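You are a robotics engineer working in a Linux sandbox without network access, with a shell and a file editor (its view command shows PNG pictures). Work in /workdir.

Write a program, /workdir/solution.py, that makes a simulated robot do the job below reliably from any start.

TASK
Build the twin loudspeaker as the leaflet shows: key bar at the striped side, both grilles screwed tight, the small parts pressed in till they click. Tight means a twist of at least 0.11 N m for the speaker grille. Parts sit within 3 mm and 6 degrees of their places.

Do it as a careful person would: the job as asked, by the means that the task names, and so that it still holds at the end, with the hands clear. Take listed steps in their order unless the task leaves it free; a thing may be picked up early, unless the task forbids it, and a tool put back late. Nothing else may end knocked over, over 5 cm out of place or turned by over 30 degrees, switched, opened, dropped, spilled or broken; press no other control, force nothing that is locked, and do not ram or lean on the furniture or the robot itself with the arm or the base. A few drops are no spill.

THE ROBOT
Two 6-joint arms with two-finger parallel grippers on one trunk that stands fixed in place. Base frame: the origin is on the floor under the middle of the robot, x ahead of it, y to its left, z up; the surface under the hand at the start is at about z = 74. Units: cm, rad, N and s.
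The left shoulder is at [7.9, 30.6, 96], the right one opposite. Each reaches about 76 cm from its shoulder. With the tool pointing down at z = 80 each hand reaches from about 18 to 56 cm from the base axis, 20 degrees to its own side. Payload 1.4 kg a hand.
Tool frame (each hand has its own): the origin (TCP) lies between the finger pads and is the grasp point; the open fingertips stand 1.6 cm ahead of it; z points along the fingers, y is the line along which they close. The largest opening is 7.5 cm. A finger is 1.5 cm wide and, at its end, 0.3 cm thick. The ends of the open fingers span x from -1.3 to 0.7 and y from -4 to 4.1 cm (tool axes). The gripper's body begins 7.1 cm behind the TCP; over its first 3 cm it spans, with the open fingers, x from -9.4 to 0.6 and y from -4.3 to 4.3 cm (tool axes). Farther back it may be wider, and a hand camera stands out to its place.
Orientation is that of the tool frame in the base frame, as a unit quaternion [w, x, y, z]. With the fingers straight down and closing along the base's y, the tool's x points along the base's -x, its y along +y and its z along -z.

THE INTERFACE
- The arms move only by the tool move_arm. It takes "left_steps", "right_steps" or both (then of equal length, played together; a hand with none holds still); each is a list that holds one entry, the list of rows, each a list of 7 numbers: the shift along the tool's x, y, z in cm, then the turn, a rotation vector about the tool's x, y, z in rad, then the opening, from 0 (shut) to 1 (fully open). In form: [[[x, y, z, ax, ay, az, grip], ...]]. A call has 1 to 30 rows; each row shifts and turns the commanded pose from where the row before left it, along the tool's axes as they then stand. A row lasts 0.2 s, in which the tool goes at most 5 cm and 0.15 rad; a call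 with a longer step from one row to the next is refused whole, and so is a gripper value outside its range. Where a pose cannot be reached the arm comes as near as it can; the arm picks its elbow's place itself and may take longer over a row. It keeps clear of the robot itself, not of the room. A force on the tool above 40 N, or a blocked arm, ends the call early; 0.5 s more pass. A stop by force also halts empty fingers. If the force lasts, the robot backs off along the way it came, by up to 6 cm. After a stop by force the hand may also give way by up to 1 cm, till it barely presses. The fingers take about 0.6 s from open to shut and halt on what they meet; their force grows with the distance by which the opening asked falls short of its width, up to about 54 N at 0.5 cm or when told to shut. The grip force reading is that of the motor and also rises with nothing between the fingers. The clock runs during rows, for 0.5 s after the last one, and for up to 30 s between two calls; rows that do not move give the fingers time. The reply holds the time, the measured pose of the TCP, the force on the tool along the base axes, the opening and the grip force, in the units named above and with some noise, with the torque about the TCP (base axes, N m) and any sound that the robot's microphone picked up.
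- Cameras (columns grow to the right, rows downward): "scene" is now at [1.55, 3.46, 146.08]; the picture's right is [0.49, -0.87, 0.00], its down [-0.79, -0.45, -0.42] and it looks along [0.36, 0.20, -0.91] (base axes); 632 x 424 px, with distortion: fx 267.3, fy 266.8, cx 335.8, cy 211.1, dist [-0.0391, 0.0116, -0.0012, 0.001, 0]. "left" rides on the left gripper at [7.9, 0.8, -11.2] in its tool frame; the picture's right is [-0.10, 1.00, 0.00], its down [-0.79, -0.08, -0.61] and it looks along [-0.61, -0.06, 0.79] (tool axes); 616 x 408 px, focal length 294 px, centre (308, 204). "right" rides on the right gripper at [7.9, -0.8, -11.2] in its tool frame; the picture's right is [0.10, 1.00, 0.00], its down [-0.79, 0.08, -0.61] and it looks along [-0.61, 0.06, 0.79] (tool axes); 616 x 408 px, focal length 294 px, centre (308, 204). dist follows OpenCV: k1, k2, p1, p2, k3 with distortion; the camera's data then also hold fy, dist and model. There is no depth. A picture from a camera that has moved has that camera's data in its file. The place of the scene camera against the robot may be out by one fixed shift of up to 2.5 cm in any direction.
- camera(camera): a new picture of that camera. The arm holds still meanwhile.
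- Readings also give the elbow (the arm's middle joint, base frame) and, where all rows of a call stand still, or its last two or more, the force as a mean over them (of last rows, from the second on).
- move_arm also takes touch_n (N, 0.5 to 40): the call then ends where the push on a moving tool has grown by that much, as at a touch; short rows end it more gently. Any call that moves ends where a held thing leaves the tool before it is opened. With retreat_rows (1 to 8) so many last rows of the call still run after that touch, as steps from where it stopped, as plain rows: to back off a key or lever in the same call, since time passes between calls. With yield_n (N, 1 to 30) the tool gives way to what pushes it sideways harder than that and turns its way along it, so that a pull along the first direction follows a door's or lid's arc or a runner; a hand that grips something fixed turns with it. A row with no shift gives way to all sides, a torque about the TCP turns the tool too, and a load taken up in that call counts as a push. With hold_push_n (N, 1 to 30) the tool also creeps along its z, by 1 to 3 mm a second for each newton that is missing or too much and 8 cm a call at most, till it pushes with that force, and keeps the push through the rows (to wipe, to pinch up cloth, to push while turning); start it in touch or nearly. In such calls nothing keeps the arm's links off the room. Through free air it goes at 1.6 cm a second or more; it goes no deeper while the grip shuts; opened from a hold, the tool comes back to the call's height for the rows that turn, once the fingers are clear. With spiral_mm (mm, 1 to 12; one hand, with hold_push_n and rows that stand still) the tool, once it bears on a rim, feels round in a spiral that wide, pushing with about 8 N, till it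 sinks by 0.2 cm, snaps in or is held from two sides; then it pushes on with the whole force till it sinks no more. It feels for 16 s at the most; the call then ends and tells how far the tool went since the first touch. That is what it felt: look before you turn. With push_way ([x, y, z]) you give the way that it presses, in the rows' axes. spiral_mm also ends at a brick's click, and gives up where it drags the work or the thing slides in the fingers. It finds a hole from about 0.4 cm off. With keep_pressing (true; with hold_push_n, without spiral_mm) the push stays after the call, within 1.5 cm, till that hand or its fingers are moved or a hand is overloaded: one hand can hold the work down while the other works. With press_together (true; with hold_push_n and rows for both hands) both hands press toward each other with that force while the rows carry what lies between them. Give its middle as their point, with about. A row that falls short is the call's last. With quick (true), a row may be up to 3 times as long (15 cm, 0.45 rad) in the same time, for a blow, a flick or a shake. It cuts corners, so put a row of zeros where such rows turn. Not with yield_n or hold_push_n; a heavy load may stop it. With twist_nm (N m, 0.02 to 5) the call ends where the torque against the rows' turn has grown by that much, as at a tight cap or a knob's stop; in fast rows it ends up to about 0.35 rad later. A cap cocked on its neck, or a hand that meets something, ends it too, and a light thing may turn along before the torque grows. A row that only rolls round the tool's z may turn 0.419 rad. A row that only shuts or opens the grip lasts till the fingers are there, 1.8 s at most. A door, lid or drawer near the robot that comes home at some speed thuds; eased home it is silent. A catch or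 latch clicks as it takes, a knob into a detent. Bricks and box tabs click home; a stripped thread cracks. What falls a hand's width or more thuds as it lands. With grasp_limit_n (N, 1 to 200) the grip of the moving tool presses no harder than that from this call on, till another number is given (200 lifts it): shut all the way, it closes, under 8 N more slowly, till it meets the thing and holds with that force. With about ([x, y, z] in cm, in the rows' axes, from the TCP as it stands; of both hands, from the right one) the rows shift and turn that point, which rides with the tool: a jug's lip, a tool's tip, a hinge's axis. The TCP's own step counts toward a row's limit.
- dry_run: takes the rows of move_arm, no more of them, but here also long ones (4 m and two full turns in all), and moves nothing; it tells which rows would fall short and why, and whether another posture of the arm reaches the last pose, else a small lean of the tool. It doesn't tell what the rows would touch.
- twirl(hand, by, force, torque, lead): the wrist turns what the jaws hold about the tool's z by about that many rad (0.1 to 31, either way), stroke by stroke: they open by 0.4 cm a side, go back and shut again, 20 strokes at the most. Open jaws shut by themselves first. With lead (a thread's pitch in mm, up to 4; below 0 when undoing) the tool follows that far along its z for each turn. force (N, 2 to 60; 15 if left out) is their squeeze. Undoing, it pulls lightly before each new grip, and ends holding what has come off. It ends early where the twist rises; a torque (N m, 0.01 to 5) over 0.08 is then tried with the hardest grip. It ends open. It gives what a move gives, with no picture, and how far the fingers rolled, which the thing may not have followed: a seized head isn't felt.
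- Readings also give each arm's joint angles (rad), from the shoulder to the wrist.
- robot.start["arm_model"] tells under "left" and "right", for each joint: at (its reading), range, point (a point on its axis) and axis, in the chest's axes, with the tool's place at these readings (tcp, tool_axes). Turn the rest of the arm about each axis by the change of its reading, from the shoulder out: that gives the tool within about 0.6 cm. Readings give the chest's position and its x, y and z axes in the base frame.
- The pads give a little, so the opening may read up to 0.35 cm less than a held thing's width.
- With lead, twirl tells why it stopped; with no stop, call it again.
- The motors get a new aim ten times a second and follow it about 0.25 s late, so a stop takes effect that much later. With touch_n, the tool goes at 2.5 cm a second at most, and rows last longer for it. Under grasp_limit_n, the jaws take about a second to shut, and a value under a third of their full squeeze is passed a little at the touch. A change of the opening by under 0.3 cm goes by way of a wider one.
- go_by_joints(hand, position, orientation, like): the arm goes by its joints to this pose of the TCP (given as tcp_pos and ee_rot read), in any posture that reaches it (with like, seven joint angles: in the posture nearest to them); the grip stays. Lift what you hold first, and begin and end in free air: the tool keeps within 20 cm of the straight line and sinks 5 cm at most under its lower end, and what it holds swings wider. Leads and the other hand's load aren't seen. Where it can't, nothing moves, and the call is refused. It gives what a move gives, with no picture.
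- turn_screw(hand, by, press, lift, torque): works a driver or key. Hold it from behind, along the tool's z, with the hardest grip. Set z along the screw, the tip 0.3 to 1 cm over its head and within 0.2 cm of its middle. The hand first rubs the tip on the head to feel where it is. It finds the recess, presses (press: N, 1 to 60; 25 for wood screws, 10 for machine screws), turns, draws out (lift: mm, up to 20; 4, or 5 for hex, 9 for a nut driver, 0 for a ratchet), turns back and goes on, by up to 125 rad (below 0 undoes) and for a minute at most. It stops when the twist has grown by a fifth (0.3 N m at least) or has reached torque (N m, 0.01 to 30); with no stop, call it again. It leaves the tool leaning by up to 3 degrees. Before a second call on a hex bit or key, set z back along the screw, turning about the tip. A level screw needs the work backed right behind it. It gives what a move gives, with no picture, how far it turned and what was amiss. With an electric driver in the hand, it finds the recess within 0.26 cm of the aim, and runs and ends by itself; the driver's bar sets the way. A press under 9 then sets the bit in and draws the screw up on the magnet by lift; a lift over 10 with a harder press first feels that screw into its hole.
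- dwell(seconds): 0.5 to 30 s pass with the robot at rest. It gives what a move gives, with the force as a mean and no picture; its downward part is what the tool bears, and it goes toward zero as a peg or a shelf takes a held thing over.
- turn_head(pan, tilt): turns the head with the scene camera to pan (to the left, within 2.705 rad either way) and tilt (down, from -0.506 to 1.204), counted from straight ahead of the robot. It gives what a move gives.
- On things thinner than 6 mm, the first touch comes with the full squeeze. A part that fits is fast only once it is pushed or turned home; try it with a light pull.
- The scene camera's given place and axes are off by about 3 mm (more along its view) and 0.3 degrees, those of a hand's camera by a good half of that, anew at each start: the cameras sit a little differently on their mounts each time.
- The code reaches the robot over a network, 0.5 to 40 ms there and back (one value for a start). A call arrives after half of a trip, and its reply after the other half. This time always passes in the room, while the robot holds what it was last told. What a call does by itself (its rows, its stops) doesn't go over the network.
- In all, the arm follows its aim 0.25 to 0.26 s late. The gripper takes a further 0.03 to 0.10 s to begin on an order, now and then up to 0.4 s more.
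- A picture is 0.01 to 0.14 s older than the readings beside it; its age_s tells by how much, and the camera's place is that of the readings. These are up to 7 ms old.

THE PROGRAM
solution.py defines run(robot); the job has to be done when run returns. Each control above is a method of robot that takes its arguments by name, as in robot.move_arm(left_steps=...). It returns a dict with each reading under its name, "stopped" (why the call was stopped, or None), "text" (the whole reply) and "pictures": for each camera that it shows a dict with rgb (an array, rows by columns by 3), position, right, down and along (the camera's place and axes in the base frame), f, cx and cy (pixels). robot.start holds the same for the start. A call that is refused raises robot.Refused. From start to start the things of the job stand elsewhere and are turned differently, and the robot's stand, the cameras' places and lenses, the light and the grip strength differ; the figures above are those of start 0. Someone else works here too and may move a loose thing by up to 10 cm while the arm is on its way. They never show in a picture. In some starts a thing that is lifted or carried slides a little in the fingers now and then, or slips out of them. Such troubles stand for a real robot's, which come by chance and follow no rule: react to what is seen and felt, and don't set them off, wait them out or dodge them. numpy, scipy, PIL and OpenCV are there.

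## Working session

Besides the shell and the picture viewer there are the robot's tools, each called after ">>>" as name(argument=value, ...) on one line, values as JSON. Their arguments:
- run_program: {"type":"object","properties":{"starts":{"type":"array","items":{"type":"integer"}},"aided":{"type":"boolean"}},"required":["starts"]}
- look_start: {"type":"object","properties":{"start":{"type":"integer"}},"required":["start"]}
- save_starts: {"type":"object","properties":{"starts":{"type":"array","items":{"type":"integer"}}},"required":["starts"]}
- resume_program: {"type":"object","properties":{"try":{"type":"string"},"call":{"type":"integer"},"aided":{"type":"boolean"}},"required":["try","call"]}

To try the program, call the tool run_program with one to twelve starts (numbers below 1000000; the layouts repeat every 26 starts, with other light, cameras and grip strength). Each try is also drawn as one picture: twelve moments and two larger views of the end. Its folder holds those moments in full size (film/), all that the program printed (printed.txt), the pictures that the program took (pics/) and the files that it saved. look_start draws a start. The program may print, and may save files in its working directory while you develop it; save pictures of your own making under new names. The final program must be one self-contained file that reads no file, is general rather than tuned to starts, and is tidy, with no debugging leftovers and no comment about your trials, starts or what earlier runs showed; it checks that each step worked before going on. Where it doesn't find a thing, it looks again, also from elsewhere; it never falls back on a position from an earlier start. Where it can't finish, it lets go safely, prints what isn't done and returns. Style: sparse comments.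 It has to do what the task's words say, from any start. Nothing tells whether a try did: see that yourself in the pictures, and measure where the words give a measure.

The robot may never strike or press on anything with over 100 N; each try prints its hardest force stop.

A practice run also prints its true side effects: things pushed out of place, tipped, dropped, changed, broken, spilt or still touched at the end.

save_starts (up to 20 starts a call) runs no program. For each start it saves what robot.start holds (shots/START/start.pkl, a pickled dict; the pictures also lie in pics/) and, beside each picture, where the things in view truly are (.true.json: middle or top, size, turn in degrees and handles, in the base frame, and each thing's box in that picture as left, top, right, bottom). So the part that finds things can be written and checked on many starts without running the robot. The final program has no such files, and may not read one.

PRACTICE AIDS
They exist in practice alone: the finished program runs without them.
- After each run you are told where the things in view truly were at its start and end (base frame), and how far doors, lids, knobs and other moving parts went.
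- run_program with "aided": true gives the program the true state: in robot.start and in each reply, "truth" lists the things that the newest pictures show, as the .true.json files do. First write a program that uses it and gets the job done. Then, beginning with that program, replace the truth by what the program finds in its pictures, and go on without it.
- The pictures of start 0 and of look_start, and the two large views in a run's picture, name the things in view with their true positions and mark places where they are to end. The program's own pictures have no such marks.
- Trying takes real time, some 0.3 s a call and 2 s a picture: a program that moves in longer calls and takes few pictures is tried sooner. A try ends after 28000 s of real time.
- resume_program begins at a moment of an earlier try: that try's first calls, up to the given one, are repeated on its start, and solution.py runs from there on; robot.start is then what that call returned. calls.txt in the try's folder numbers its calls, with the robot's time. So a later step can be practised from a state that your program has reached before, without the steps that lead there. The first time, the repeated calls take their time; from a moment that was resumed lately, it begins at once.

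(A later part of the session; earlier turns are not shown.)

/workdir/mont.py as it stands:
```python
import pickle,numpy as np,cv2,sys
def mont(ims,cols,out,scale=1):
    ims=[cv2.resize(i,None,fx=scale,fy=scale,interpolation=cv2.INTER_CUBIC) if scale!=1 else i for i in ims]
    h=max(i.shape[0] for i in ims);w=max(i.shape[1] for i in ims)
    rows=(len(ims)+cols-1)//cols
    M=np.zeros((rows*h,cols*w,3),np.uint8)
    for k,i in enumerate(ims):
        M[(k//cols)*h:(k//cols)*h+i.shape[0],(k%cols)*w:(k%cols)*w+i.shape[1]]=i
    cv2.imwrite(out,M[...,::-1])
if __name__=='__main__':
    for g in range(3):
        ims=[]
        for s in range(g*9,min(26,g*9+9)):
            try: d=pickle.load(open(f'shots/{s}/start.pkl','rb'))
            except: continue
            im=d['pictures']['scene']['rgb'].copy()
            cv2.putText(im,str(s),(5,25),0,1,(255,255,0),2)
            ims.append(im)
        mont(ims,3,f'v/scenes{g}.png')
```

>>> run_program(starts=[16], aided=true)

```text
start 16: the program ran to its end; ended at 16 s after 23 calls; force stops 0; side effects: none; picture: runs/004_start16/film.png
truly, at the start (base frame, cm): speaker case middle [52.4, 3.5, 76.5], turned -89.0 degrees; battery pack middle [33.8, 46.3, 74.9], turned 8.0 degrees; amplifier board middle [63.2, 27.0, 74.7], turned -119.0 degrees; damping pad middle [65.3, 39.3, 75.0], turned 94.0 degrees; damping pad middle [51.5, 50.4, 75.0], turned -51.0 degrees; baffle plate middle [37.6, 31.4, 74.7], turned -25.0 degrees; speaker driver middle [31.0, 0.8, 75.5], turned 107.0 degrees; speaker driver middle [33.5, -17.0, 75.5], turned 166.0 degrees; radio module middle [51.3, -40.2, 74.7], turned 172.0 degrees; push rivet middle [67.6, 12.0, 75.0], turned 130.0 degrees; push rivet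 middle [43.2, -28.1, 75.0], turned 14.0 degrees; push rivet middle [63.3, -1.3, 75.0], turned -106.0 degrees; push rivet middle [57.7, -43.0, 75.0], turned -160.0 degrees; speaker grille middle [43.6, -21.6, 74.6], turned -102.0 degrees; speaker grille middle [47.8, -47.6, 74.6], turned 61.0 degrees; tweeter middle [39.4, -0.2, 75.1], turned 14.0 degrees
truly, at the end (base frame, cm): speaker case middle [52.4, 3.5, 76.5], turned -89.0 degrees; battery pack middle [33.8, 46.3, 74.9], turned 8.0 degrees; amplifier board middle [63.2, 27.0, 74.7], turned -119.0 degrees; damping pad middle [65.3, 39.3, 75.0], turned 94.0 degrees; damping pad middle [51.5, 50.4, 75.0], turned -51.0 degrees; baffle plate middle [37.6, 31.4, 74.7], turned -25.0 degrees; speaker driver middle [31.0, 0.8, 75.5], turned 107.0 degrees; speaker driver middle [33.5, -17.0, 75.5], turned 166.0 degrees; radio module middle [51.3, -40.2, 74.7], turned 172.0 degrees; push rivet middle [67.6, 12.0, 75.0], turned 130.0 degrees; push rivet middle [43.2, -28.1, 75.0], turned 14.0 degrees; push rivet middle [63.3, -1.3, 75.0], turned -106.0 degrees; push rivet middle [57.7, -43.0, 75.0], turned -160.0 degrees; speaker grille middle [43.6, -21.6, 74.6], turned -102.0 degrees; speaker grille middle [47.8, -47.6, 74.6], turned 61.0 degrees; tweeter middle [39.4, -0.2, 75.1], turned 14.0 degrees
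.0, 'tilt': 0, 'foot_top_z': [74.0, 75.9]}, {'name': 'push rivet', 'centre': [57.7, -43.0, 75.0], 'size': [1.4, 1.4, 2.0], 'yaw': -160.0, 'tilt': 0, 'foot_top_z': [74.0, 75.9]}, {'name': 'speaker grille', 'centre': [43.6, -21.6, 74.6], 'size': [5.9, 5.9, 1.2], 'yaw': -102.0, 'tilt': 0, 'foot_top_z': [74.0, 75.1]}, {'name': 'speaker grille', 'centre': [47.8, -47.6, 74.6], 'size': [5.9, 5.9, 1.2], 'yaw': 61.0, 'tilt': 0, 'foot_top_z': [74.0, 75.1]}, {'name': 'tweeter', 'centre': [39.4, -0.2, 75.1], 'size': [2.7, 2.7, 2.2], 'yaw': 14.0, 'tilt': 0, 'foot_top_z': [74.0, 76.2]}]
right to [ 30. -40. 100.] err [ 0.04 -0.13  0.22] [-0.69 -0.11 -0.34] None F [-2.8, 1.1, -0.3] q [-0.342, 0.113, 0.0, 1.616, 1.408, 1.573, -0.339]
left to [ 55.  12. 105.] err [-0.18  0.06  0.7 ] [ 0.01 -0.24 -0.36] None F [-9.2, 5.6, -5.0] q [0.408, 0.613, 0.0, 0.812, 1.054, 1.826, 0.312]
0.8380401134490967
left to [ 70.  24. 106.] err [-10.2   -8.12  -0.04] [-0.19  1.24  0.17] None F [-3.5, 0.7, 0.6] q [0.297, 0.909, 0.0, 0.279, 1.248, 1.768, 0.229]
1.079732894897461
left to [ 70.  12. 106.] err [-10.4    3.1   -0.15] [-0.28  1.28 -0.23] None F [-1.9, 1.0, 0.2] q [0.312, 0.916, 0.0, 0.269, 1.251, 1.772, 0.237]
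0.5467307567596436
left to [ 70.   0. 106.] err [-10.42  14.68  -0.15] [-0.34  1.14 -0.38] None F [-1.2, 0.7, 0.6] q [0.321, 0.92, 0.0, 0.262, 1.253, 1.775, 0.241]
0.5708165168762207
left to [69.  0. 98.] err [-10.56  14.61  -1.5 ] [ 0.38  2.99 -0.34] None F [11.5, -4.9, 3.4] q [0.33, 0.646, 0.0, 1.136, 0.689, 1.78, 0.248]
0.640310525894165
left to [69. 12. 98.] err [-10.54  14.44  -1.63] [0.28 2.73 0.23] None F [7.0, -1.4, 0.9] q [0.08, 0.527, 0.0, 1.333, 0.583, 1.628, 0.061]
0.5602962970733643
left to [68. 24. 98.] err [-10.89  14.71  -1.14] [0.02 2.62 0.26] None F [-1.6, -0.9, -3.3] q [-0.195, 0.499, 0.0, 1.358, 0.59, 1.449, -0.147]
0.6274638175964355
left to [67. 24. 91.] err [-11.01  14.56  -0.68] [0.24 2.01 0.34] None F [3.2, 0.1, 1.2] q [-0.197, 0.492, 0.0, 1.635, 0.307, 1.449, -0.147]
1.3487772941589355
left to [67. 12. 91.] err [-11.38  14.53  -1.36] [ 0.06  2.84 -0.47] None F [7.5, 0.3, -0.7] q [0.082, 0.469, 0.0, 1.693, 0.281, 1.62, 0.056]
0.6926660537719727
left to [67.  0. 91.] err [-11.09  14.36  -0.68] [-0.19  1.75 -0.45] None F [-8.1, 3.7, -0.1] q [0.353, 0.562, 0.0, 1.527, 0.363, 1.794, 0.265]
0.5985729694366455
taken
left to [ 40.  30. 100.] err [-10.71  14.5   -0.09] [0.   1.26 0.34] None F [-2.8, -3.1, -2.4] q [-0.476, 0.175, 0.0, 1.562, 1.424, 1.581, -0.473]
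```

```bash
cd /workdir; ls runs/004_start16 runs/004_start16/pics; head -c 3500 runs/004_start16/printed.txt; cat runs/004_start16/calls.txt | cut -c1-200 | head -8; python3 - <<'E'
import pickle,numpy as np,cv2
from mont import mont
o=pickle.load(open('runs/004_start16/out.pkl','rb'))
ims=[r['pictures']['left']['rgb'][::-1,::-1] for r in o]
mont([ims[i] for i in (0,1,4,6,8,9)],3,'v/a.png')
E
```

```text
runs/004_start16:
calls.txt
film
film.png
out.pkl
pics
printed.txt
solution.py

runs/004_start16/pics:
000_left.json
000_left.png
000_right.json
000_right.png
000_scene.json
000_scene.png
004_left.json
004_left.png
007_left.json
007_left.png
009_left.json
009_left.png
011_left.json
011_left.png
013_left.json
013_left.png
015_left.json
015_left.png
017_left.json
017_left.png
020_left.json
020_left.png
022_left.json
022_left.png
024_left.json
024_left.png
left to [28.45 42.88 99.5 ] err [-0.06  0.02 -0.27] [-0.12  0.23  0.  ] None F [-1.3, -1.7, -1.5] q [-0.442, 0.098, 0.0, 1.676, 1.37, 1.583, -0.438]
clock: 0.8
left_tcp_pos: [28.39, 42.9, 99.23]
left_ee_rot: [-0.003, -0.002, 1.0, 0.005]
left_force: [-1.3, -1.7, -1.5]
left_ft_torque: [-0.01, -0.06, 0.04]
left_gripper_width: 7.51
left_gripper_force: 0.1
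left_joint angles: [-0.442, 0.098, 0.0, 1.676, 1.37, 1.583, -0.438]
left_elbow: [9.86, 31.97, 122.49]
right_tcp_pos: [32.18, -22.79, 101.33]
right_ee_rot: [0.0, 0.0, 1.0, 0.004]
right_force: [-0.2, 0.9, -0.3]
right_ft_torque: [-0.03, 0.03, -0.01]
right_gripper_width: 7.48
right_gripper_force: 0.1
right_joint angles: [0.229, 0.166, 0.0, 1.513, 1.461, 1.564, 0.229]
right_elbow: [12.36, -28.96, 122.12]
left joints allow a turn about the tool's z of: [1.571, -2.618]
chest position: [-0.01, 0.03, 96.02]
chest axes: [[1.0, 0.0, 0.0], [0.0, 1.0, 0.0], [0.0, 0.0, 1.0]]
head pan, tilt: [0.066, 1.037]
dict_keys(['stopped', 'text', 'clock', 'left_tcp_pos', 'left_ee_rot', 'left_force', 'left_ft_torque', 'left_gripper_width', 'left_gripper_force', 'left_joint angles', 'left_elbow', 'right_tcp_pos', 'right_ee_rot', 'right_force', 'right_ft_torque', 'right_gripper_width', 'right_gripper_force', 'right_joint angles', 'right_elbow', "left joints allow a turn about the tool's z of", 'chest position', 'chest axes', 'head pan, tilt', 'truth', 'pictures']) dict_keys([]) 0.7182765007019043
[{'name': 'speaker case', 'centre': [52.4, 3.5, 76.5], 'size': [22.6, 11.6, 5.0], 'yaw': -89.0, 'tilt': 0, 'foot_top_z': [74.0, 79.0]}, {'name': 'battery pack', 'centre': [33.8, 46.3, 74.9], 'size': [7.0, 3.7, 1.8], 'yaw': 8.0, 'tilt': 0, 'foot_top_z': [74.0, 75.8]}, {'name': 'amplifier board', 'centre': [63.2, 27.0, 74.7], 'size': [6.6, 4.6, 1.4], 'yaw': -119.0, 'tilt': 0, 'foot_top_z': [74.0, 75.4]}, {'name': 'damping pad', 'centre': [65.3, 39.3, 75.0], 'size': [5.0, 2.4, 2.0], 'yaw': 94.0, 'tilt': 0, 'foot_top_z': [74.0, 76.0]}, {'name': 'damping pad', 'centre': [51.5, 50.4, 75.0], 'size': [5.0, 2.4, 2.0], 'yaw': -51.0, 'tilt': 0, 'foot_top_z': [74.0, 76.0]}, {'name': 'baffle plate', 'centre': [37.6, 31.4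, 74.7], 'size': [21.9, 10.9, 1.4], 'yaw': -25.0, 'tilt': 0, 'foot_top_z': [74.0, 75.4]}, {'name': 'speaker driver', 'centre': [31.0, 0.8, 75.5], 'size': [4.4, 4.4, 3.0], 'yaw': 107.0, 'tilt': 0, 'foot_top_z': [74.0, 77.0]}, {'name': 'speaker driver', 'centre': [33.5, -17.0, 75.5], 'size': [4.4, 4.4, 3.0], 'yaw': 166.0, 'tilt': 0, 'foot_top_z': [74.0, 77.0]}, {'name': 'radio module', 'centre': [51.3, -40.2, 74.7], 'size': [1.8, 2.6, 1.4], 'yaw': 172.0, 'tilt': 0, 'foot_top_z': [74.0, 75.4]}, {'name': 'push rivet', 'centre': [67.6, 12.0, 75.0], 'size': [1.4, 1.4, 2.0], 'yaw': 130.0, 'tilt': 0, 'foot_top_z': [74.0, 75.9]}, {'name': 'push rivet', 'centre': [43.2, -28.1, 75.0], 'size': [1.4, 1.4, 2.0], 'yaw': 14.0, 'tilt': 0, 'foot_top_z': [74.0, 75.9]}, {'name': 'push rivet', 'centre': [63.3, -1.3, 75.0], 'size': [1.4, 1.4, 2.0], 'yaw': -106.0, 'tilt': 0, 'foot_top_z': [74.0, 75.9]}, {'name': 'push rivet', 'centre': [57.7, -43.0, 75.0], 'size': [1.4, 1.4, 2.0], 'yaw': -160.0, 'tilt': 0, 'foot_top_z': [74.0, 75.9]}, {'name': 'speaker grille', 'centre': [43.6, -21.6, 74.6], 'size': [5.9, 5.9, 1.2], 'yaw': -102.0, 'tilt': 0, 'foot_top_z': [74.0, 75.1]}, {'name': 'speaker grille', 'centre': [47.8, -47.6, 74.6], 'size': [5.9, 5.9, 1.2], 'yaw': 61.0, 'tilt': 0, 'foot_top_z': [74.0, 75.1]}, {'name': 'tweeter', 'centre': [39.4, -0.2,1 0.8 s move_arm
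2 2.1 s move_arm
3 4.6 s move_arm
4 4.6 s camera
5 5.8 s move_arm
6 5.8 s camera
7 6.5 s move_arm
8 6.5 s camera
```

View /workdir/v/a.png

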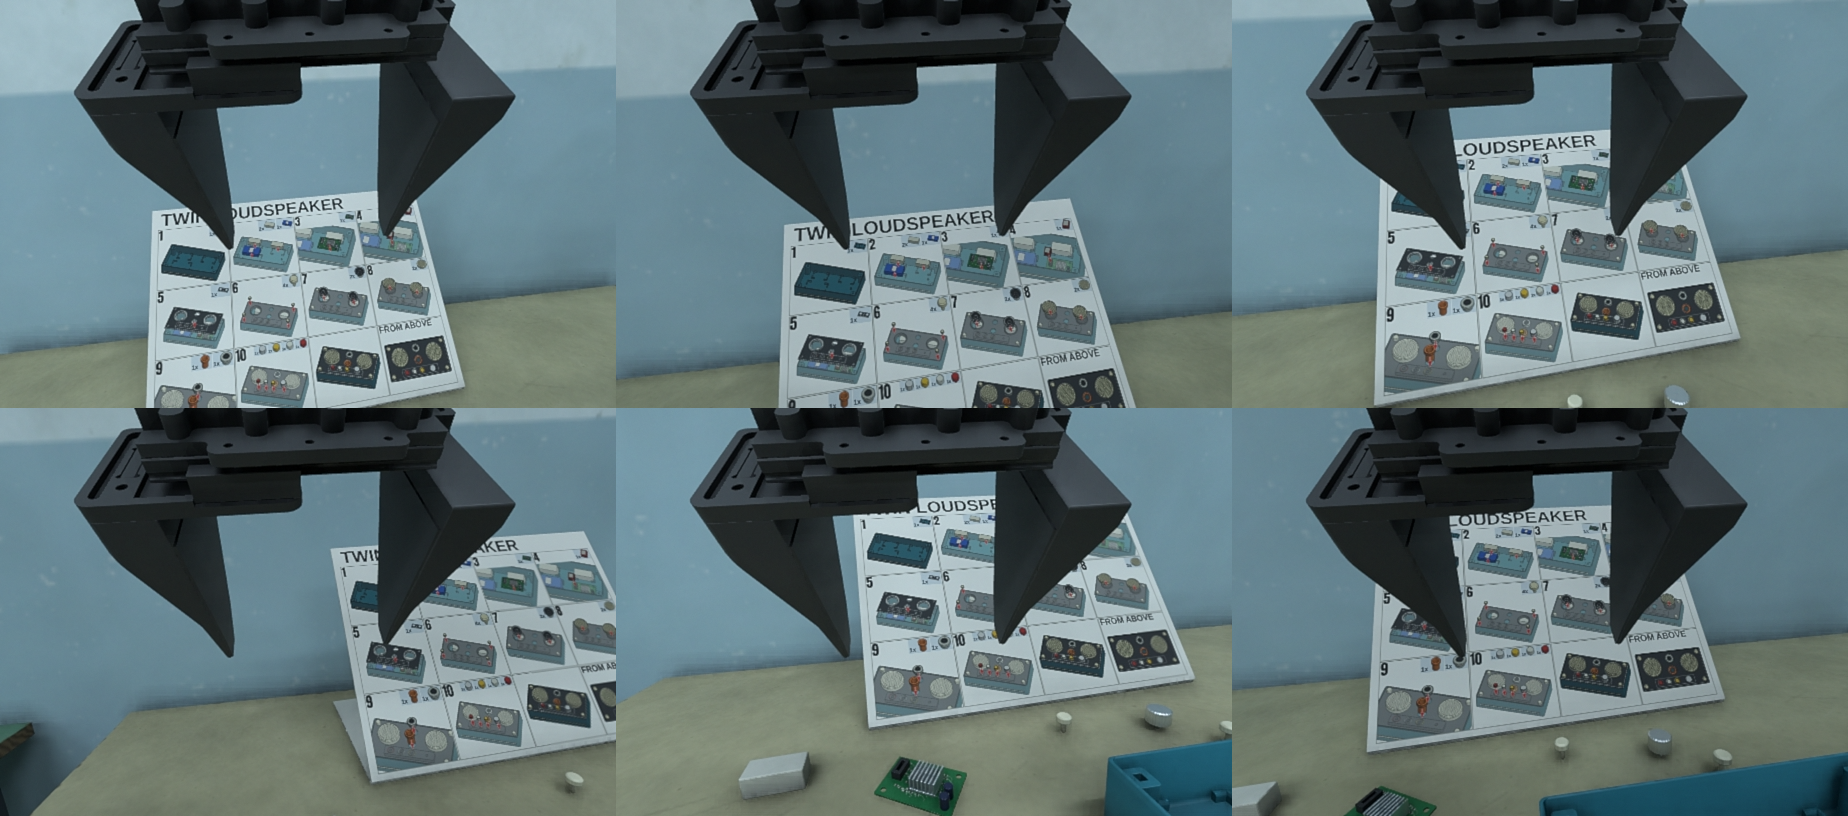

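View /workdir/v/scenes2.png

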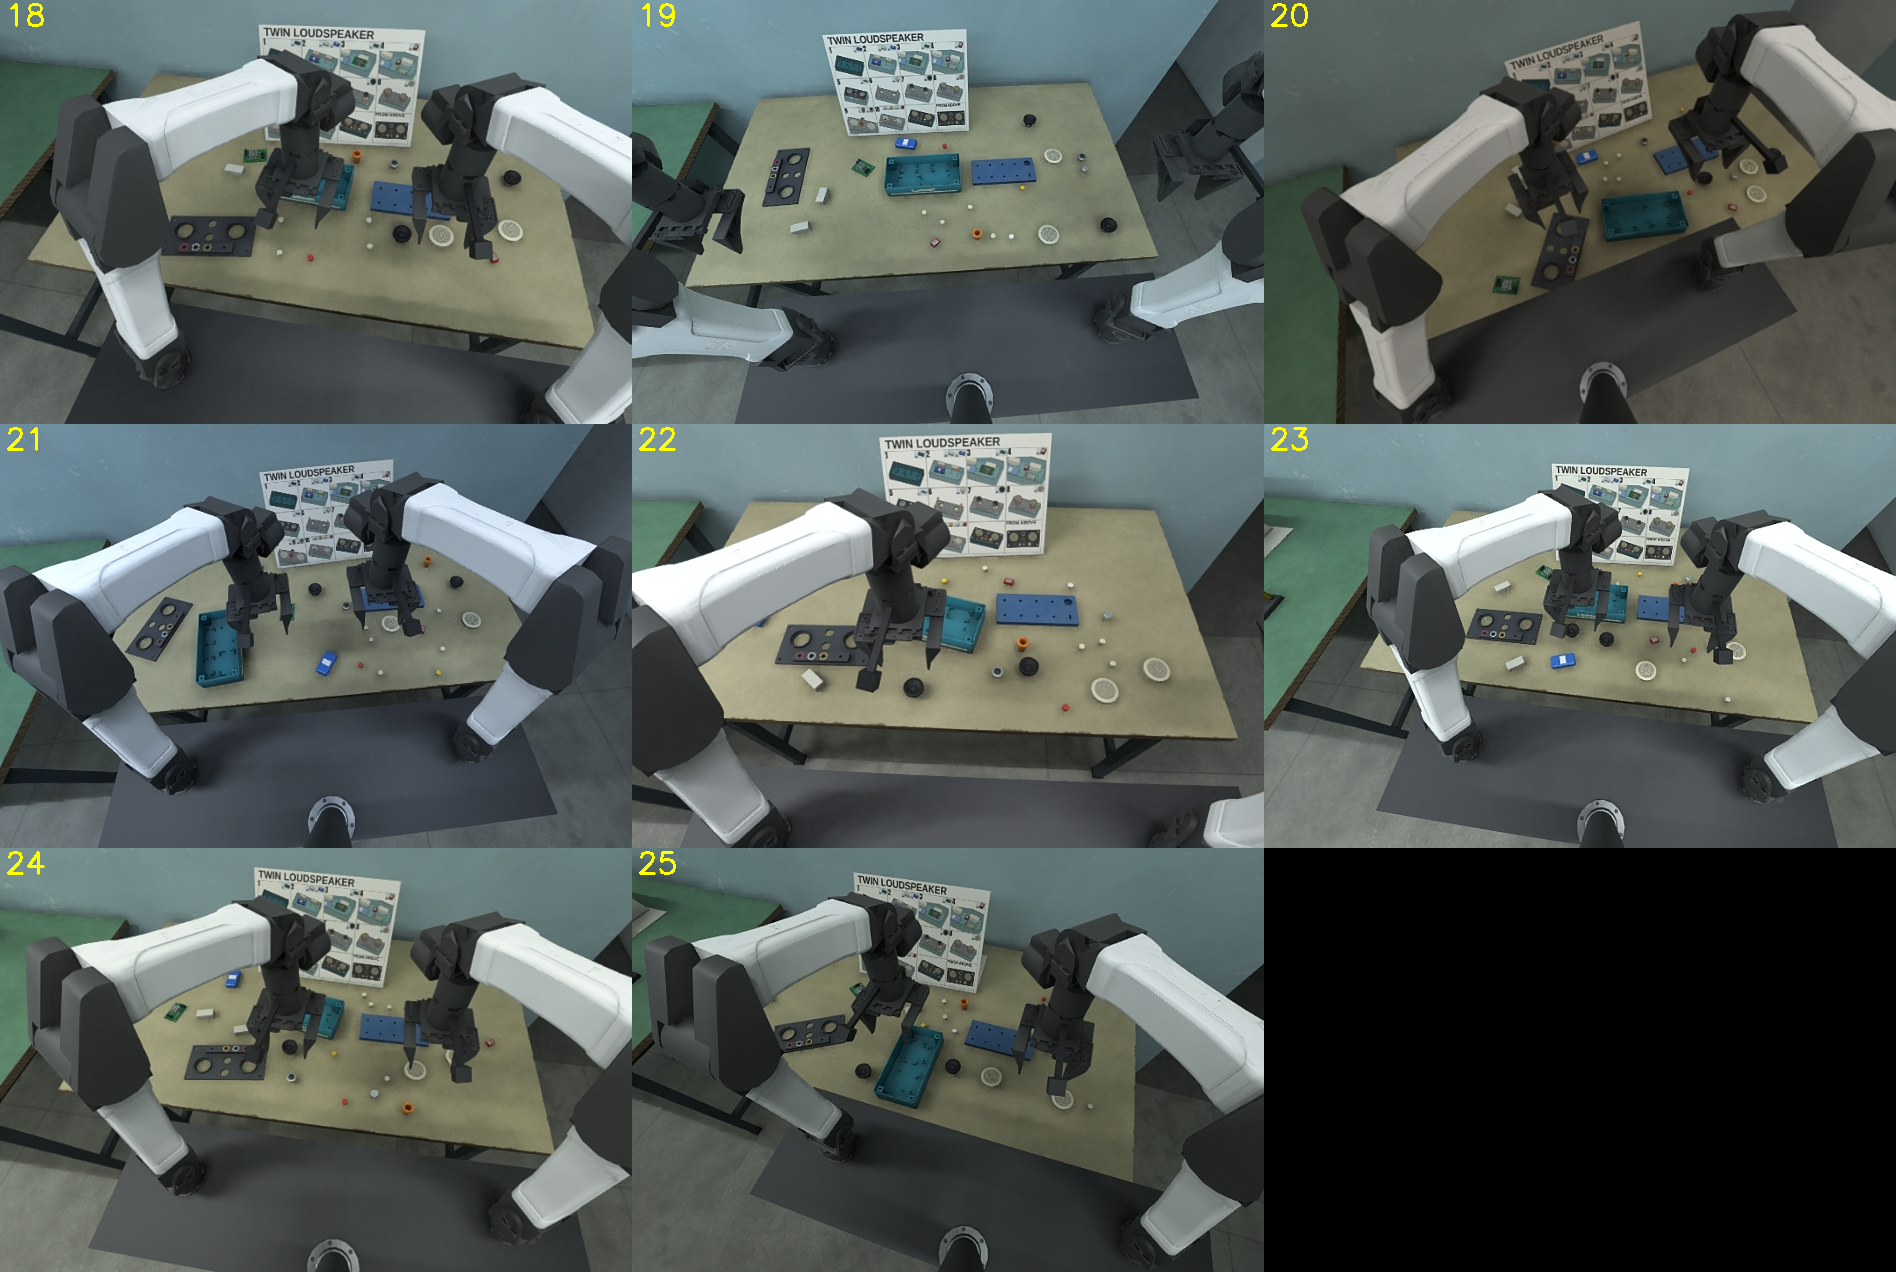

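```bash
cd /workdir; grep -v "^\[{" runs/004_start16/printed.txt | tail -5 | cut -c1-200; python3 - <<'E'
import pickle,numpy as np
from scipy.spatial.transform import Rotation as Rot
np.set_printoptions(precision=3,suppress=True,linewidth=170)
for s in (0,1,2,16):
  d=pickle.load(open(f'shots/{s}/start.pkl','rb'))
  for side in ('left','right'):
    m=d['arm_model'][side]
    P=np.array(m['point']);A=np.array(m['axis']);q=np.array(m['at']);tcp=np.array(m['tcp']);T=np.array(m['tool_axes'])
    T=T.T
    for j in range(7):
        if j==2: continue
        R=Rot.from_rotvec(-q[j]*A[j]/np.linalg.norm(A[j])).as_matrix()
        for k in range(j+1,7):
            P[k]=P[j]+R@(P[k]-P[j]);A[k]=R@A[k]
        tcp=P[j]+R@(tcp-P[j]);T=R@T
    print(s,side,P[[0,1,3,4,5,6]].ravel(),tcp)
    if s==0: print(A,T)
    c=d['pictures'][side]
    Rt=Rot.from_quat(np.roll(d[side+'_ee_rot'],-1)).as_matrix()
    print('   cam',Rt.T@(c['position']-d[side+'_tcp_pos']),Rt.T@c['right'],Rt.T@c['along'],c['f'],c['cx'],c['cy'],c['rgb'].shape,[k for k in c])
for s in range(26):
  d=pickle.load(open(f'shots/{s}/start.pkl','rb'));c=d['pictures']['scene']
  print(s,c['position'],c['f'],c['rgb'].shape,d['pictures']['left']['f'],d['pictures']['right']['f'],d['head pan, tilt'],d['left_tcp_pos'],d['right_tcp_pos'],d['chest position'])
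E
```

```text
0.6926660537719727
left to [67.  0. 91.] err [-11.09  14.36  -0.68] [-0.19  1.75 -0.45] None F [-8.1, 3.7, -0.1] q [0.353, 0.562, 0.0, 1.527, 0.363, 1.794, 0.265]
0.5985729694366455
taken
left to [ 40.  30. 100.] err [-10.71  14.5   -0.09] [0.   1.26 0.34] None F [-2.8, -3.1, -2.4] q [-0.476, 0.175, 0.0, 1.562, 1.424, 1.581, -0.473]
0 left [ 6.    30.    -4.09   8.002 29.995  0.     8.002 29.998 26.401  2.003 29.995 50.895 -1.954 30.    58.295  2.004 26.47  58.296] [ 6.395 13.371 58.301]
[[ 0.  0. -1.]
 [-0.  1.  0.]
 [ 0.  0.  0.]
 [-0.  1.  0.]
 [-0.  1. -0.]
 [-1. -0. -0.]
 [ 0.  1.  0.]] [[ 1. -0. -0.]
 [-0. -0. -1.]
 [ 0.  1. -0.]]
   cam [  7.778   0.764 -11.19 ] [-0.097  0.995 -0.001] [-0.609 -0.059  0.791] 293.7 308.0 204.0 (408, 616, 3) ['position', 'right', 'down', 'along', 'f', 'cx', 'cy', 'age_s', 'rgb']
0 right [  6.    -30.     -4.09    8.004 -29.996   0.      8.002 -29.995  26.397   1.995 -29.995  50.895  -1.956 -29.995  58.299   1.993 -26.47   58.305] [  6.395 -13.363  58.301]
[[ 0.  0.  1.]
 [ 0.  1.  0.]
 [ 0.  0.  0.]
 [ 0.  1. -0.]
 [ 0.  1.  0.]
 [ 1. -0.  0.]
 [ 0.  1.  0.]] [[ 1. -0.  0.]
 [-0.  0.  1.]
 [-0. -1.  0.]]
   cam [  7.898  -0.857 -11.276] [0.096 0.995 0.   ] [-0.61   0.058  0.79 ] 293.7 308.0 204.0 (408, 616, 3) ['position', 'right', 'down', 'along', 'f', 'cx', 'cy', 'age_s', 'rgb']
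1 left [ 6.    30.    -4.09   7.998 29.995  0.     7.996 29.997 26.398  1.992 29.997 50.905 -1.955 29.999 58.305  1.989 26.469 58.31 ] [ 6.389 13.365 58.305]
   cam [  8.012   0.772 -11.212] [-0.099  0.995 -0.001] [-0.609 -0.06   0.791] 293.7 308.0 204.0 (408, 616, 3) ['position', 'right', 'down', 'along', 'f', 'cx', 'cy', 'age_s', 'rgb']
1 right [  6.    -30.     -4.09    7.998 -30.001   0.      7.999 -30.001  26.397   1.997 -30.001  50.896  -1.955 -29.997  58.295   1.992 -26.465  58.3  ] [  6.393 -13.365  58.304]
   cam [  7.93   -0.693 -11.244] [ 0.097  0.995 -0.004] [-0.608  0.062  0.791] 293.7 308.0 204.0 (408, 616, 3) ['position', 'right', 'down', 'along', 'f', 'cx', 'cy', 'age_s', 'rgb']
2 left [ 6.    30.    -4.09   7.995 29.997  0.     8.    29.992 26.4    2.004 30.    50.903 -1.941 29.999 58.297  2.008 26.471 58.294] [ 6.412 13.367 58.296]
   cam [  7.912   0.689 -11.195] [-0.097  0.995  0.002] [-0.609 -0.06   0.791] 293.7 308.0 204.0 (408, 616, 3) ['position', 'right', 'down', 'along', 'f', 'cx', 'cy', 'age_s', 'rgb']
2 right [  6.    -30.     -4.09    7.998 -29.993   0.      7.996 -29.992  26.398   1.988 -29.997  50.903  -1.956 -30.002  58.304   1.987 -26.472  58.3  ] [  6.389 -13.366  58.309]
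   cam [  7.997  -0.734 -11.258] [0.098 0.995 0.   ] [-0.608  0.06   0.791] 293.7 308.0 204.0 (408, 616, 3) ['position', 'right', 'down', 'along', 'f', 'cx', 'cy', 'age_s', 'rgb']
16 left [ 6.    30.    -4.09   8.    29.996 -0.     8.    29.995 26.404  1.997 29.998 50.902 -1.955 29.997 58.308  1.998 26.474 58.313] [ 6.402 13.368 58.315]
   cam [  7.89    0.716 -11.197] [-0.099  0.995 -0.   ] [-0.61  -0.061  0.79 ] 293.7 308.0 204.0 (408, 616, 3) ['position', 'right', 'down', 'along', 'f', 'cx', 'cy', 'age_s', 'rgb']
16 right [  6.    -30.     -4.09    8.004 -29.994  -0.      8.    -29.994  26.403   2.002 -29.998  50.902  -1.95  -29.998  58.308   2.005 -26.473  58.313] [  6.404 -13.373  58.31 ]
   cam [  7.982  -0.714 -11.256] [0.096 0.995 0.002] [-0.61   0.057  0.791] 293.7 308.0 204.0 (408, 616, 3) ['position', 'right', 'down', 'along', 'f', 'cx', 'cy', 'age_s', 'rgb']
0 [  1.55   3.46 146.08] 267.3 (424, 632, 3) 293.7 293.7 [0.511, 1.141] [27.66, 38.38, 96.61] [27.07, 3.28, 96.72] [0.0, -0.01, 96.01]
1 [  3.6   -0.74 147.08] 356.8 (424, 632, 3) 293.7 293.7 [-0.091, 1.011] [29.04, 41.82, 96.58] [37.17, -21.03, 96.74] [-0.0, -0.0, 95.99]
2 [  3.35   0.48 146.83] 306.1 (424, 632, 3) 293.7 293.7 [0.061, 1.042] [26.72, 6.38, 96.86] [32.49, -22.34, 96.68] [-0.01, 0.01, 96.01]
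3 [  3.8    0.23 147.26] 341.0 (424, 632, 3) 293.7 293.7 [0.026, 0.99] [30.1, 14.6, 100.41] [34.46, -18.99, 96.75] [-0.01, 0.0, 95.99]
4 [  2.46   3.19 146.64] 261.8 (424, 632, 3) 293.7 293.7 [0.424, 1.066] [30.8, 13.1, 96.76] [25.23, -47.1, 101.53] [-0.01, -0.0, 95.99]
5 [  2.88   2.1  146.66] 310.3 (424, 632, 3) 293.7 293.7 [0.272, 1.065] [35.06, 18.31, 96.7] [30.0, -14.64, 96.64] [-0.0, -0.01, 96.01]
6 [  2.98  -0.71 146.53] 264.9 (424, 632, 3) 293.7 293.7 [-0.094, 1.082] [27.07, 4.14, 96.82] [32.01, -23.02, 96.74] [0.01, -0.01, 96.0]
7 [  3.21   0.79 146.74] 325.2 (424, 632, 3) 293.7 293.7 [0.101, 1.054] [30.26, 13.85, 96.73] [30.43, -13.46, 96.69] [-0.01, -0.01, 95.99]
8 [  3.09  -1.27 146.68] 357.5 (424, 632, 3) 293.7 293.7 [-0.162, 1.061] [26.77, 5.92, 100.07] [28.64, -17.19, 99.21] [0.0, -0.0, 96.0]
9 [  3.12   1.06 146.68] 328.1 (424, 632, 3) 293.7 293.7 [0.136, 1.061] [24.83, 48.06, 99.93] [30.6, -13.32, 101.13] [0.01, -0.01, 95.99]
10 [  3.33   0.89 146.84] 269.4 (424, 632, 3) 293.7 293.7 [0.112, 1.04] [27.65, 44.12, 96.36] [29.99, -14.48, 96.67] [-0.01, 0.02, 96.01]
11 [  3.24   0.09 146.73] 338.0 (424, 632, 3) 293.7 293.7 [0.01, 1.056] [29.94, 14.95, 96.65] [30.35, -13.97, 100.38] [0.01, -0.01, 96.0]
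12 [  2.77   1.47 146.44] 302.2 (424, 632, 3) 293.7 293.7 [0.197, 1.093] [26.28, 7.0, 100.25] [33.66, -20.5, 96.73] [-0.0, 0.0, 95.99]
13 [  3.46  -0.02 146.93] 294.3 (424, 632, 3) 293.7 293.7 [-0.003, 1.03] [28.69, 42.09, 96.44] [33.49, -26.49, 96.74] [-0.02, -0.01, 95.99]
14 [  3.02  -0.08 146.53] 277.3 (424, 632, 3) 293.7 293.7 [-0.01, 1.08] [31.7, 10.15, 96.79] [34.66, -19.03, 96.75] [-0.0, 0.01, 96.0]
15 [  2.88  -1.69 146.57] 342.8 (424, 632, 3) 293.7 293.7 [-0.222, 1.075] [26.76, 4.67, 96.73] [34.25, -27.54, 96.75] [0.0, 0.01, 96.0]
16 [  3.39   0.53 146.86] 347.6 (424, 632, 3) 293.7 293.7 [0.066, 1.037] [28.45, 42.88, 96.5] [32.17, -22.78, 101.33] [-0.01, 0.03, 96.02]
17 [  3.33   0.8  146.85] 320.7 (424, 632, 3) 293.7 293.7 [0.101, 1.04] [31.94, 9.26, 96.73] [36.72, -23.92, 96.67] [0.02, -0.0, 96.01]
18 [  3.57   1.28 147.13] 342.2 (424, 632, 3) 293.7 293.7 [0.155, 1.005] [31.34, 12.08, 96.7] [31.15, -11.74, 96.71] [0.01, 0.0, 96.0]
19 [  2.79  -0.51 146.36] 272.0 (424, 632, 3) 293.7 293.7 [-0.07, 1.103] [24.48, 48.2, 96.45] [27.75, -44.02, 101.15] [-0.01, -0.01, 96.0]
20 [  2.33  -2.86 146.43] 273.4 (424, 632, 3) 293.7 293.7 [-0.391, 1.094] [26.9, -3.98, 96.98] [23.38, -34.9, 101.12] [-0.0, -0.01, 96.0]
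21 [  3.14  -0.75 146.66] 267.4 (424, 632, 3) 293.7 293.7 [-0.096, 1.065] [31.59, 10.37, 96.82] [30.3, -13.7, 99.53] [0.01, -0.01, 95.99]
22 [  3.74   0.37 147.2 ] 357.9 (424, 632, 3) 293.7 293.7 [0.045, 0.997] [31.44, 11.34, 96.79] [25.2, -47.15, 100.95] [-0.01, -0.0, 95.99]
23 [  3.11   0.89 146.65] 271.1 (424, 632, 3) 293.7 293.7 [0.115, 1.065] [32.13, 9.45, 96.69] [30.04, -14.5, 96.64] [-0.01, 0.0, 96.0]
24 [  3.17   1.01 146.72] 292.0 (424, 632, 3) 293.7 293.7 [0.131, 1.056] [30.43, 13.51, 96.69] [30.52, -13.35, 96.76] [-0.01, -0.01, 95.99]
25 [  2.83   2.24 146.65] 283.5 (424, 632, 3) 293.7 293.7 [0.291, 1.065] [29.19, 26.75, 96.71] [26.96, -4.66, 100.33] [0.01, -0.01, 96.01]
```

```bash
cd /workdir; cat > dev/base0.py <<'E'
import numpy as np, cv2, pickle, time
from scipy.spatial.transform import Rotation as Rot
np.set_printoptions(precision=2,suppress=True,linewidth=170)
def q2R(q): return Rot.from_quat([q[1],q[2],q[3],q[0]]).as_matrix()
def R2q(R):
    q=Rot.from_matrix(R).as_quat(); return [float(q[3]),float(q[0]),float(q[1]),float(q[2])]
DOWN=np.diag([-1.,1,-1])
def Rz(a): c,s=np.cos(a),np.sin(a);return np.array([[c,-s,0],[s,c,0],[0,0,1]])
def Ry(a): c,s=np.cos(a),np.sin(a);return np.array([[c,0,s],[0,1,0],[-s,0,c]])
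def Rx(a): c,s=np.cos(a),np.sin(a);return np.array([[1,0,0],[0,c,-s],[0,s,c]])
SG={'left':-1,'right':1}
LO=np.array([-2.583,-1.536,0.035,-1.536,0.035,-2.059]);HI=np.array([3.019,2.059,3.054,1.536,3.107,2.059])
def fk(side,q):
    s=SG[side];ph=q[1]+q[2]+q[3]
    R=Rz(s*q[0])@Ry(ph)@Rx(s*(q[4]-np.pi/2))@Rz(s*q[5])
    W=np.array([6,-30*s,96])+Rz(s*q[0])@(np.array([2,0,0])+Ry(q[1])@[0,0,26.4]+Ry(q[1]+q[2])@[-6,0,24.5]+Ry(ph)@[0,0,7.4])
    return W+R@[4.4,0,16.63],R
def ik(side,p,R):
    s=SG[side];W=p-R@[4.4,0,16.63]-[6,-30*s,96]
    a=np.arctan2(W[1],W[0]);M=Rz(-a)@R
    ph=np.arctan2(M[0,2],M[2,2])%(2*np.pi);b=np.arcsin(np.clip(-M[1,2],-1,1));c=np.arctan2(M[1,0],M[1,1])
    r=np.hypot(W[0],W[1])-2-7.4*np.sin(ph);z=W[2]-7.4*np.cos(ph)
    l1,l2,off=26.4,np.hypot(6,24.5),np.arctan2(6,24.5)
    ce=(r*r+z*z-l1*l1-l2*l2)/(2*l1*l2)
    if abs(ce)>1: return None
    e=np.arccos(ce);q2=np.arctan2(r,z)-np.arctan2(l2*np.sin(e),l1+l2*ce);q3=e+off
    return np.array([s*a,q2,q3,ph-q2-q3,np.pi/2+s*b,s*c])
def ok(q,m=0.03): return q is not None and np.all(q>LO+m) and np.all(q<HI-m) and q[2]>0.45
class Arm:
    def __init__(s,robot,side):
        s.r=robot;s.side=side;s.last=robot.start;s.g=1.0
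        s.p,s.R=s.pose()
    def q(s): return np.delete(np.array(s.last[s.side+'_joint angles']),2)
    def pose(s): return np.array(s.last[s.side+'_tcp_pos']),q2R(s.last[s.side+'_ee_rot'])
    def go(s,p,R=None,g=None,step=4.5,quiet=False,hold=0,**kw):
        R=s.R if R is None else R; p=np.array(p,float)
        if not ok(ik(s.side,p,R),0): print('UNREACH',p,ik(s.side,p,R)); return None
        if g is not None: s.g=g
        rv=Rot.from_matrix(s.R.T@R).as_rotvec()
        n=int(max(1,np.ceil(np.linalg.norm(p-s.p)/step),np.ceil(np.linalg.norm(rv)/0.14)))
        rows=[];Rc=s.R
        for i in range(n):
            rows.append([*map(float,Rc.T@(p-s.p)/n),*map(float,rv/n),s.g]);Rc=Rc@Rot.from_rotvec(rv/n).as_matrix()
        rows+=[[0,0,0,0,0,0,s.g]]*hold
        for i in range(0,len(rows),30):
            s.last=s.r.move_arm(**{s.side+'_steps':[rows[i:i+30]]},**kw)
        s.p,s.R=p,R
        mp,mR=s.pose()
        extra=[l for l in s.last['text'].split('\n') if not l.startswith(('clock','left_','right_','chest','head',s.side+' joints'))]
        if not quiet or extra: print(s.side,'to',p,'err',mp-p,np.degrees(Rot.from_matrix(mR@R.T).as_rotvec()),s.last['stopped'],'F',s.last[s.side+'_force'],'dq',np.degrees(s.q()-ik(s.side,p,R)),extra)
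        return s.last
E
python3 - <<'E'
exec(open('/workdir/dev/base0.py').read())
for s in (0,25,20):
  d=pickle.load(open(f'/workdir/shots/{s}/start.pkl','rb'))
  for side in SG:
    q=np.delete(d[side+'_joint angles'],2);p,R=fk(side,q);print(p,d[side+'_tcp_pos'],ik(side,p,R)-q,np.abs(R-q2R(d[side+'_ee_rot'])).max())
d=pickle.load(open('/workdir/shots/0/start.pkl','rb'))
c=d['pictures']['scene']
def ray(u,v): 
    return c['along']+c['right']*(u-c['cx'])/c['f']+c['down']*(v-c['cy'])/c['f']
for u,v,z in((375,131,74),(403,27,102),(272,-5,102),(268,97,74)):
    r=ray(u,v);print(c['position']+r*(z-c['position'][2])/r[2])
d=pickle.load(open('/workdir/shots/25/start.pkl','rb'))
c=d['pictures']['scene']
for u,v,z in((353,145,74),(221,25,102),(358,44,102)):
    r=ray(u,v);print(c['position']+r*(z-c['position'][2])/r[2])
E
```

```text
[27.67 38.36 96.59] [27.66, 38.38, 96.61] [ 0. -0.  0. -0.  0.  0.] 0.0010010800979332575
[27.02  3.25 96.77] [27.07, 3.28, 96.72] [ 0. -0.  0.  0.  0.  0.] 0.0003053455338966858
[29.17 26.78 96.76] [29.19, 26.75, 96.71] [ 0.  0.  0. -0.  0.  0.] 0.0007033827835320108
[ 26.96  -4.64 100.35] [26.96, -4.66, 100.33] [ 0. -0.  0. -0.  0.  0.] 0.0009259818617386954
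[26.88 -3.99 97.02] [26.9, -3.98, 96.98] [ 0. -0.  0.  0.  0.  0.] 0.0021543391818026926
[ 23.4  -34.9  101.12] [23.38, -34.9, 101.12] [-0. -0.  0. -0.  0. -0.] 0.0017437423871256071
[63.27 22.69 74.  ]
[ 74.57  24.07 102.  ]
[ 69.75  62.83 102.  ]
[58.36 64.03 74.  ]
[67.34 15.61 74.  ]
[ 74.74  57.77 102.  ]
[ 77.08  18.38 102.  ]
```

```bash
cd /workdir; cat dev/base0.py > solution.py; cat >> solution.py <<'E'
def run(robot):
    L=Arm(robot,'left');R=Arm(robot,'right')
    R.go([25,-25,100])
    out=[]
    BR=np.array([63.3,22.7,74]);BL=np.array([58.4,64,74]);up=np.array([0.34,0.04,0.94])*29.7
    Rt=Rz(0.12)@Ry(-0.9)@DOWN
    L.go([40,43,104],Rt)
    for row,v in enumerate((0.74,0.45,0.16)):
        us=(0.13,0.38,0.63,0.88)
        for u in (us if row%2==0 else us[::-1]):
            P=BL+(BR-BL)*u+up*v
            C=P-18.5*(Rz(0.12)@np.array([np.cos(.36),0,-np.sin(.36)]))
            L.go(C-Rt@[7.9,.8,-11.2],Rt)
            r=robot.camera(camera='left');out.append(r)
    L.go([40,30,100])
    L.go([80,30,100],DOWN)
    r=robot.move_arm(left_steps=[[[0,0,-4,0,0,0,1]]*3+[[-4,0,0,0,0,0,1]]*10]);print(r['text'],r['stopped'])
    r=robot.dry_run(left_steps=[[[-40,0,0,0,0,0,1]]]);print(r)
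    pickle.dump(out,open('out.pkl','wb'))
E
```

```text
(no output)
```

>>> run_program(starts=[0])

```text
start 0: the program ran to its end; ended at 21 s after 28 calls; force stops 0; side effects: none; picture: runs/005_start0/film.png
truly, at the start (base frame, cm): speaker case middle [40.6, 34.0, 76.5], turned -96.0 degrees; battery pack middle [52.7, 60.6, 74.9], turned -41.0 degrees; damping pad middle [45.1, 79.4, 75.0], turned 91.0 degrees; damping pad middle [23.9, 61.8, 75.0], turned 82.0 degrees; baffle plate middle [37.0, 60.2, 74.7], turned -93.0 degrees; speaker driver middle [23.2, -14.0, 75.5], turned 56.0 degrees; speaker driver middle [57.3, 17.3, 75.5], turned 113.0 degrees; radio module middle [35.6, -8.2, 74.7], turned -161.0 degrees; push rivet middle [39.2, -17.8, 75.0], turned -170.0 degrees; push rivet middle [44.7, -19.2, 75.0], turned -59.0 degrees; push rivet middle [54.2, 38.9, 75.0], turned -178.0 degrees; speaker grille middle [24.8, 15.2, 74.6], turned 76.0 degrees; speaker grille middle [21.4, -1.1, 74.6], turned 123.0 degrees; tweeter middle [30.5, -4.5, 75.1], turned -110.0 degrees; bass tube middle [61.5, 2.6, 75.7], turned 39.0 degrees; red button middle [33.6, 11.8, 74.8], turned -48.0 degrees
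truly, at the end (base frame, cm): speaker case middle [40.6, 34.0, 76.5], turned -96.0 degrees; battery pack middle [52.7, 60.6, 74.9], turned -41.0 degrees; amplifier board middle [21.5, 78.9, 74.7], turned 142.0 degrees; baffle plate middle [37.0, 60.2, 74.7], turned -93.0 degrees; speaker driver middle [23.2, -14.0, 75.5], turned 56.0 degrees; speaker driver middle [57.3, 17.3, 75.5], turned 113.0 degrees; radio module middle [35.6, -8.2, 74.7], turned -161.0 degrees; push rivet middle [39.2, -17.8, 75.0], turned -170.0 degrees; push rivet middle [44.7, -19.2, 75.0], turned -59.0 degrees; push rivet middle [65.5, 17.8, 75.0], turned 109.0 degrees; speaker grille middle [24.8, 15.2, 74.6], turned 76.0 degrees; speaker grille middle [21.4, -1.1, 74.6], turned 123.0 degrees; tweeter middle [30.5, -4.5, 75.1], turned -110.0 degrees; bass tube middle [61.5, 2.6, 75.7], turned 39.0 degrees; red button middle [33.6, 11.8, 74.8], turned -48.0 degrees; volume knob middle [29.6, 7.0, 75.1], turned -13.0 degrees
0.25  0.84 -0.2  -0.14] []
left to [62.52 37.29 92.31] err [-0.25 -0.35 -0.61] [-0.23  1.25  0.31] None F [5.0, 0.2, 0.1] dq [0.46 0.4  0.06 0.83 0.46 0.47] []
left to [61.3  47.61 92.31] err [ 0.   -0.14  0.33] [ 0.12 -0.38  0.3 ] None F [-8.7, -3.7, -1.7] dq [ 0.14 -0.61  0.53 -0.47  0.32  0.32] []
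left to [60.07 57.94 92.31] err [ 0.01 -0.12  0.39] [ 0.27 -0.37  0.25] None F [-8.6, -6.2, -1.1] dq [ 0.23 -0.72  0.58 -0.37  0.43  0.26] []
left to [57.14 57.59 84.21] err [ 0.33 -0.29  0.81] [ 0.26 -0.21  0.25] None F [1.7, 0.7, 1.7] dq [ 0.58 -0.8  -0.29  0.48  0.6   0.53] []
left to [58.37 47.27 84.21] err [-0.09 -0.4  -0.5 ] [-0.27  0.78 -0.36] None F [6.8, 3.2, -2.0] dq [ 0.43  0.39  0.07  0.21  0.07 -0.04] []
left to [59.59 36.94 84.21] err [-0.09 -0.16 -0.69] [-0.13  1.05 -0.41] None F [3.1, 1.7, -1.0] dq [ 0.11  0.92 -0.44  0.68 -0.19 -0.13] []
left to [60.82 26.62 84.21] err [ 0.03 -0.21  0.6 ] [-0.08 -0.59 -0.31] None F [-8.4, 1.8, 1.0] dq [ 0.17 -0.8   0.34 -0.1  -0.17 -0.01] []
left to [ 40.  30. 100.] err [ 0.51 -0.31 -0.02] [-0.15 -1.01  0.15] None F [1.2, -0.6, 2.7] dq [ 0.64  0.59  0.26 -1.7   0.63  0.55] []
UNREACH [ 80.  30. 100.] None
clock: 20.5
left_tcp_pos: [44.42, 30.1, 125.18]
left_ee_rot: [0.438, -0.056, 0.897, 0.025]
left_force: [0.2, -1.2, 0.9]
left_ft_torque: [-0.02, -0.02, 0.08]
left_gripper_width: 7.5
left_gripper_force: 0.1
left_joint angles: [0.038, 0.365, 0.0, 0.321, 1.553, 1.696, 0.103]
left_elbow: [17.35, 29.5, 120.79]
left hand out of reach, approached as far as the arm can: row 9 (row 9: joint 4 at its end (1 is at the shoulder); short by 1.9 cm and 0.0 rad)
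right_tcp_pos: [25.21, -25.18, 99.83]
right_ee_rot: [0.0, -0.001, 1.0, 0.002]
right_force: [2.0, 0.6, 0.7]
right_ft_torque: [-0.04, -0.06, -0.03]
right_gripper_width: 7.5
right_gripper_force: 0.1
right_joint angles: [0.199, -0.119, 0.0, 1.864, 1.395, 1.567, 0.197]
right_elbow: [4.82, -30.58, 122.29]
left joints allow a turn about the tool's z of: [2.094, -1.92]
chest position: [0.0, -0.01, 96.01]
chest axes: [[1.0, 0.0, 0.0], [0.0, 1.0, 0.0], [0.0, 0.0, 1.0]]
head pan, tilt: [0.511, 1.141] None
{'stopped': None, 'text': 'left hand would fall short: row 1 (row 1: joint 4 at its end (1 is at the shoulder); short by 39.9 cm and 0.0 rad; no clear posture reaches the last pose from here)', 'left hand would fall short': 'row 1 (row 1: joint 4 at its end (1 is at the shoulder); short by 39.9 cm and 0.0 rad; no clear posture reaches the last pose from here)', 'pictures': {}}
```

```bash
cd /workdir; grep -v '^[lrc].*:' runs/005_start0/printed.txt | head -9 | cut -c1-200; python3 - <<'E'
import pickle,numpy as np,cv2
from mont import mont
o=pickle.load(open('runs/005_start0/out.pkl','rb'))
ims=[r['pictures']['left']['rgb'][::-1,::-1][200:,160:460] for r in o]
ims=ims[:4]+ims[4:8][::-1]+ims[8:]
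mont(ims[:6],3,'v/a.png',2.2)
mont(ims[6:],3,'v/b.png',2.2)
E
```

```text
right to [ 25. -25. 100.] err [ 0.27 -0.16 -0.18] [-0.46 -0.23 -0.12] None F [4.3, 2.4, 2.3] dq [-0.12  0.34  0.02 -0.42  0.59 -0.01] []
left to [ 40.  43. 104.] err [ 0.25 -0.1  -0.15] [ 0.21  0.55 -0.26] None F [4.3, 1.5, 3.6] dq [ 0.6   0.76 -0.68  0.29  0.52 -0.11] []
UNREACH [ 63.    58.28 100.4 ] None
left to [ 64.23  47.96 100.4 ] err [0.01 0.24 0.3 ] [ 0.1  -0.22 -0.21] None F [-12.4, -3.7, -4.2] dq [-0.27  0.2  -0.89  0.51 -0.39 -0.34] []
left to [ 65.45  37.63 100.4 ] err [ 0.19  0.02 -1.15] [-0.22  1.66 -0.31] None F [7.8, 1.8, 0.1] dq [-0.1   2.07 -1.89  1.56 -0.26 -0.24] []
left to [ 66.68  27.31 100.4 ] err [-0.01 -0.22  1.1 ] [-0.15 -1.11 -0.36] None F [-1.9, 0.8, -0.4] dq [ 0.13 -0.88 -0.3   0.02 -0.13 -0.11] []
left to [63.75 26.96 92.31] err [-0.2  -0.04 -0.9 ] [ 0.11  1.42 -0.41] None F [7.0, -0.3, 1.8] dq [-0.03  0.87 -0.25  0.84 -0.2  -0.14] []
left to [62.52 37.29 92.31] err [-0.25 -0.35 -0.61] [-0.23  1.25  0.31] None F [5.0, 0.2, 0.1] dq [0.46 0.4  0.06 0.83 0.46 0.47] []
left to [61.3  47.61 92.31] err [ 0.   -0.14  0.33] [ 0.12 -0.38  0.3 ] None F [-8.7, -3.7, -1.7] dq [ 0.14 -0.61  0.53 -0.47  0.32  0.32] []
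```

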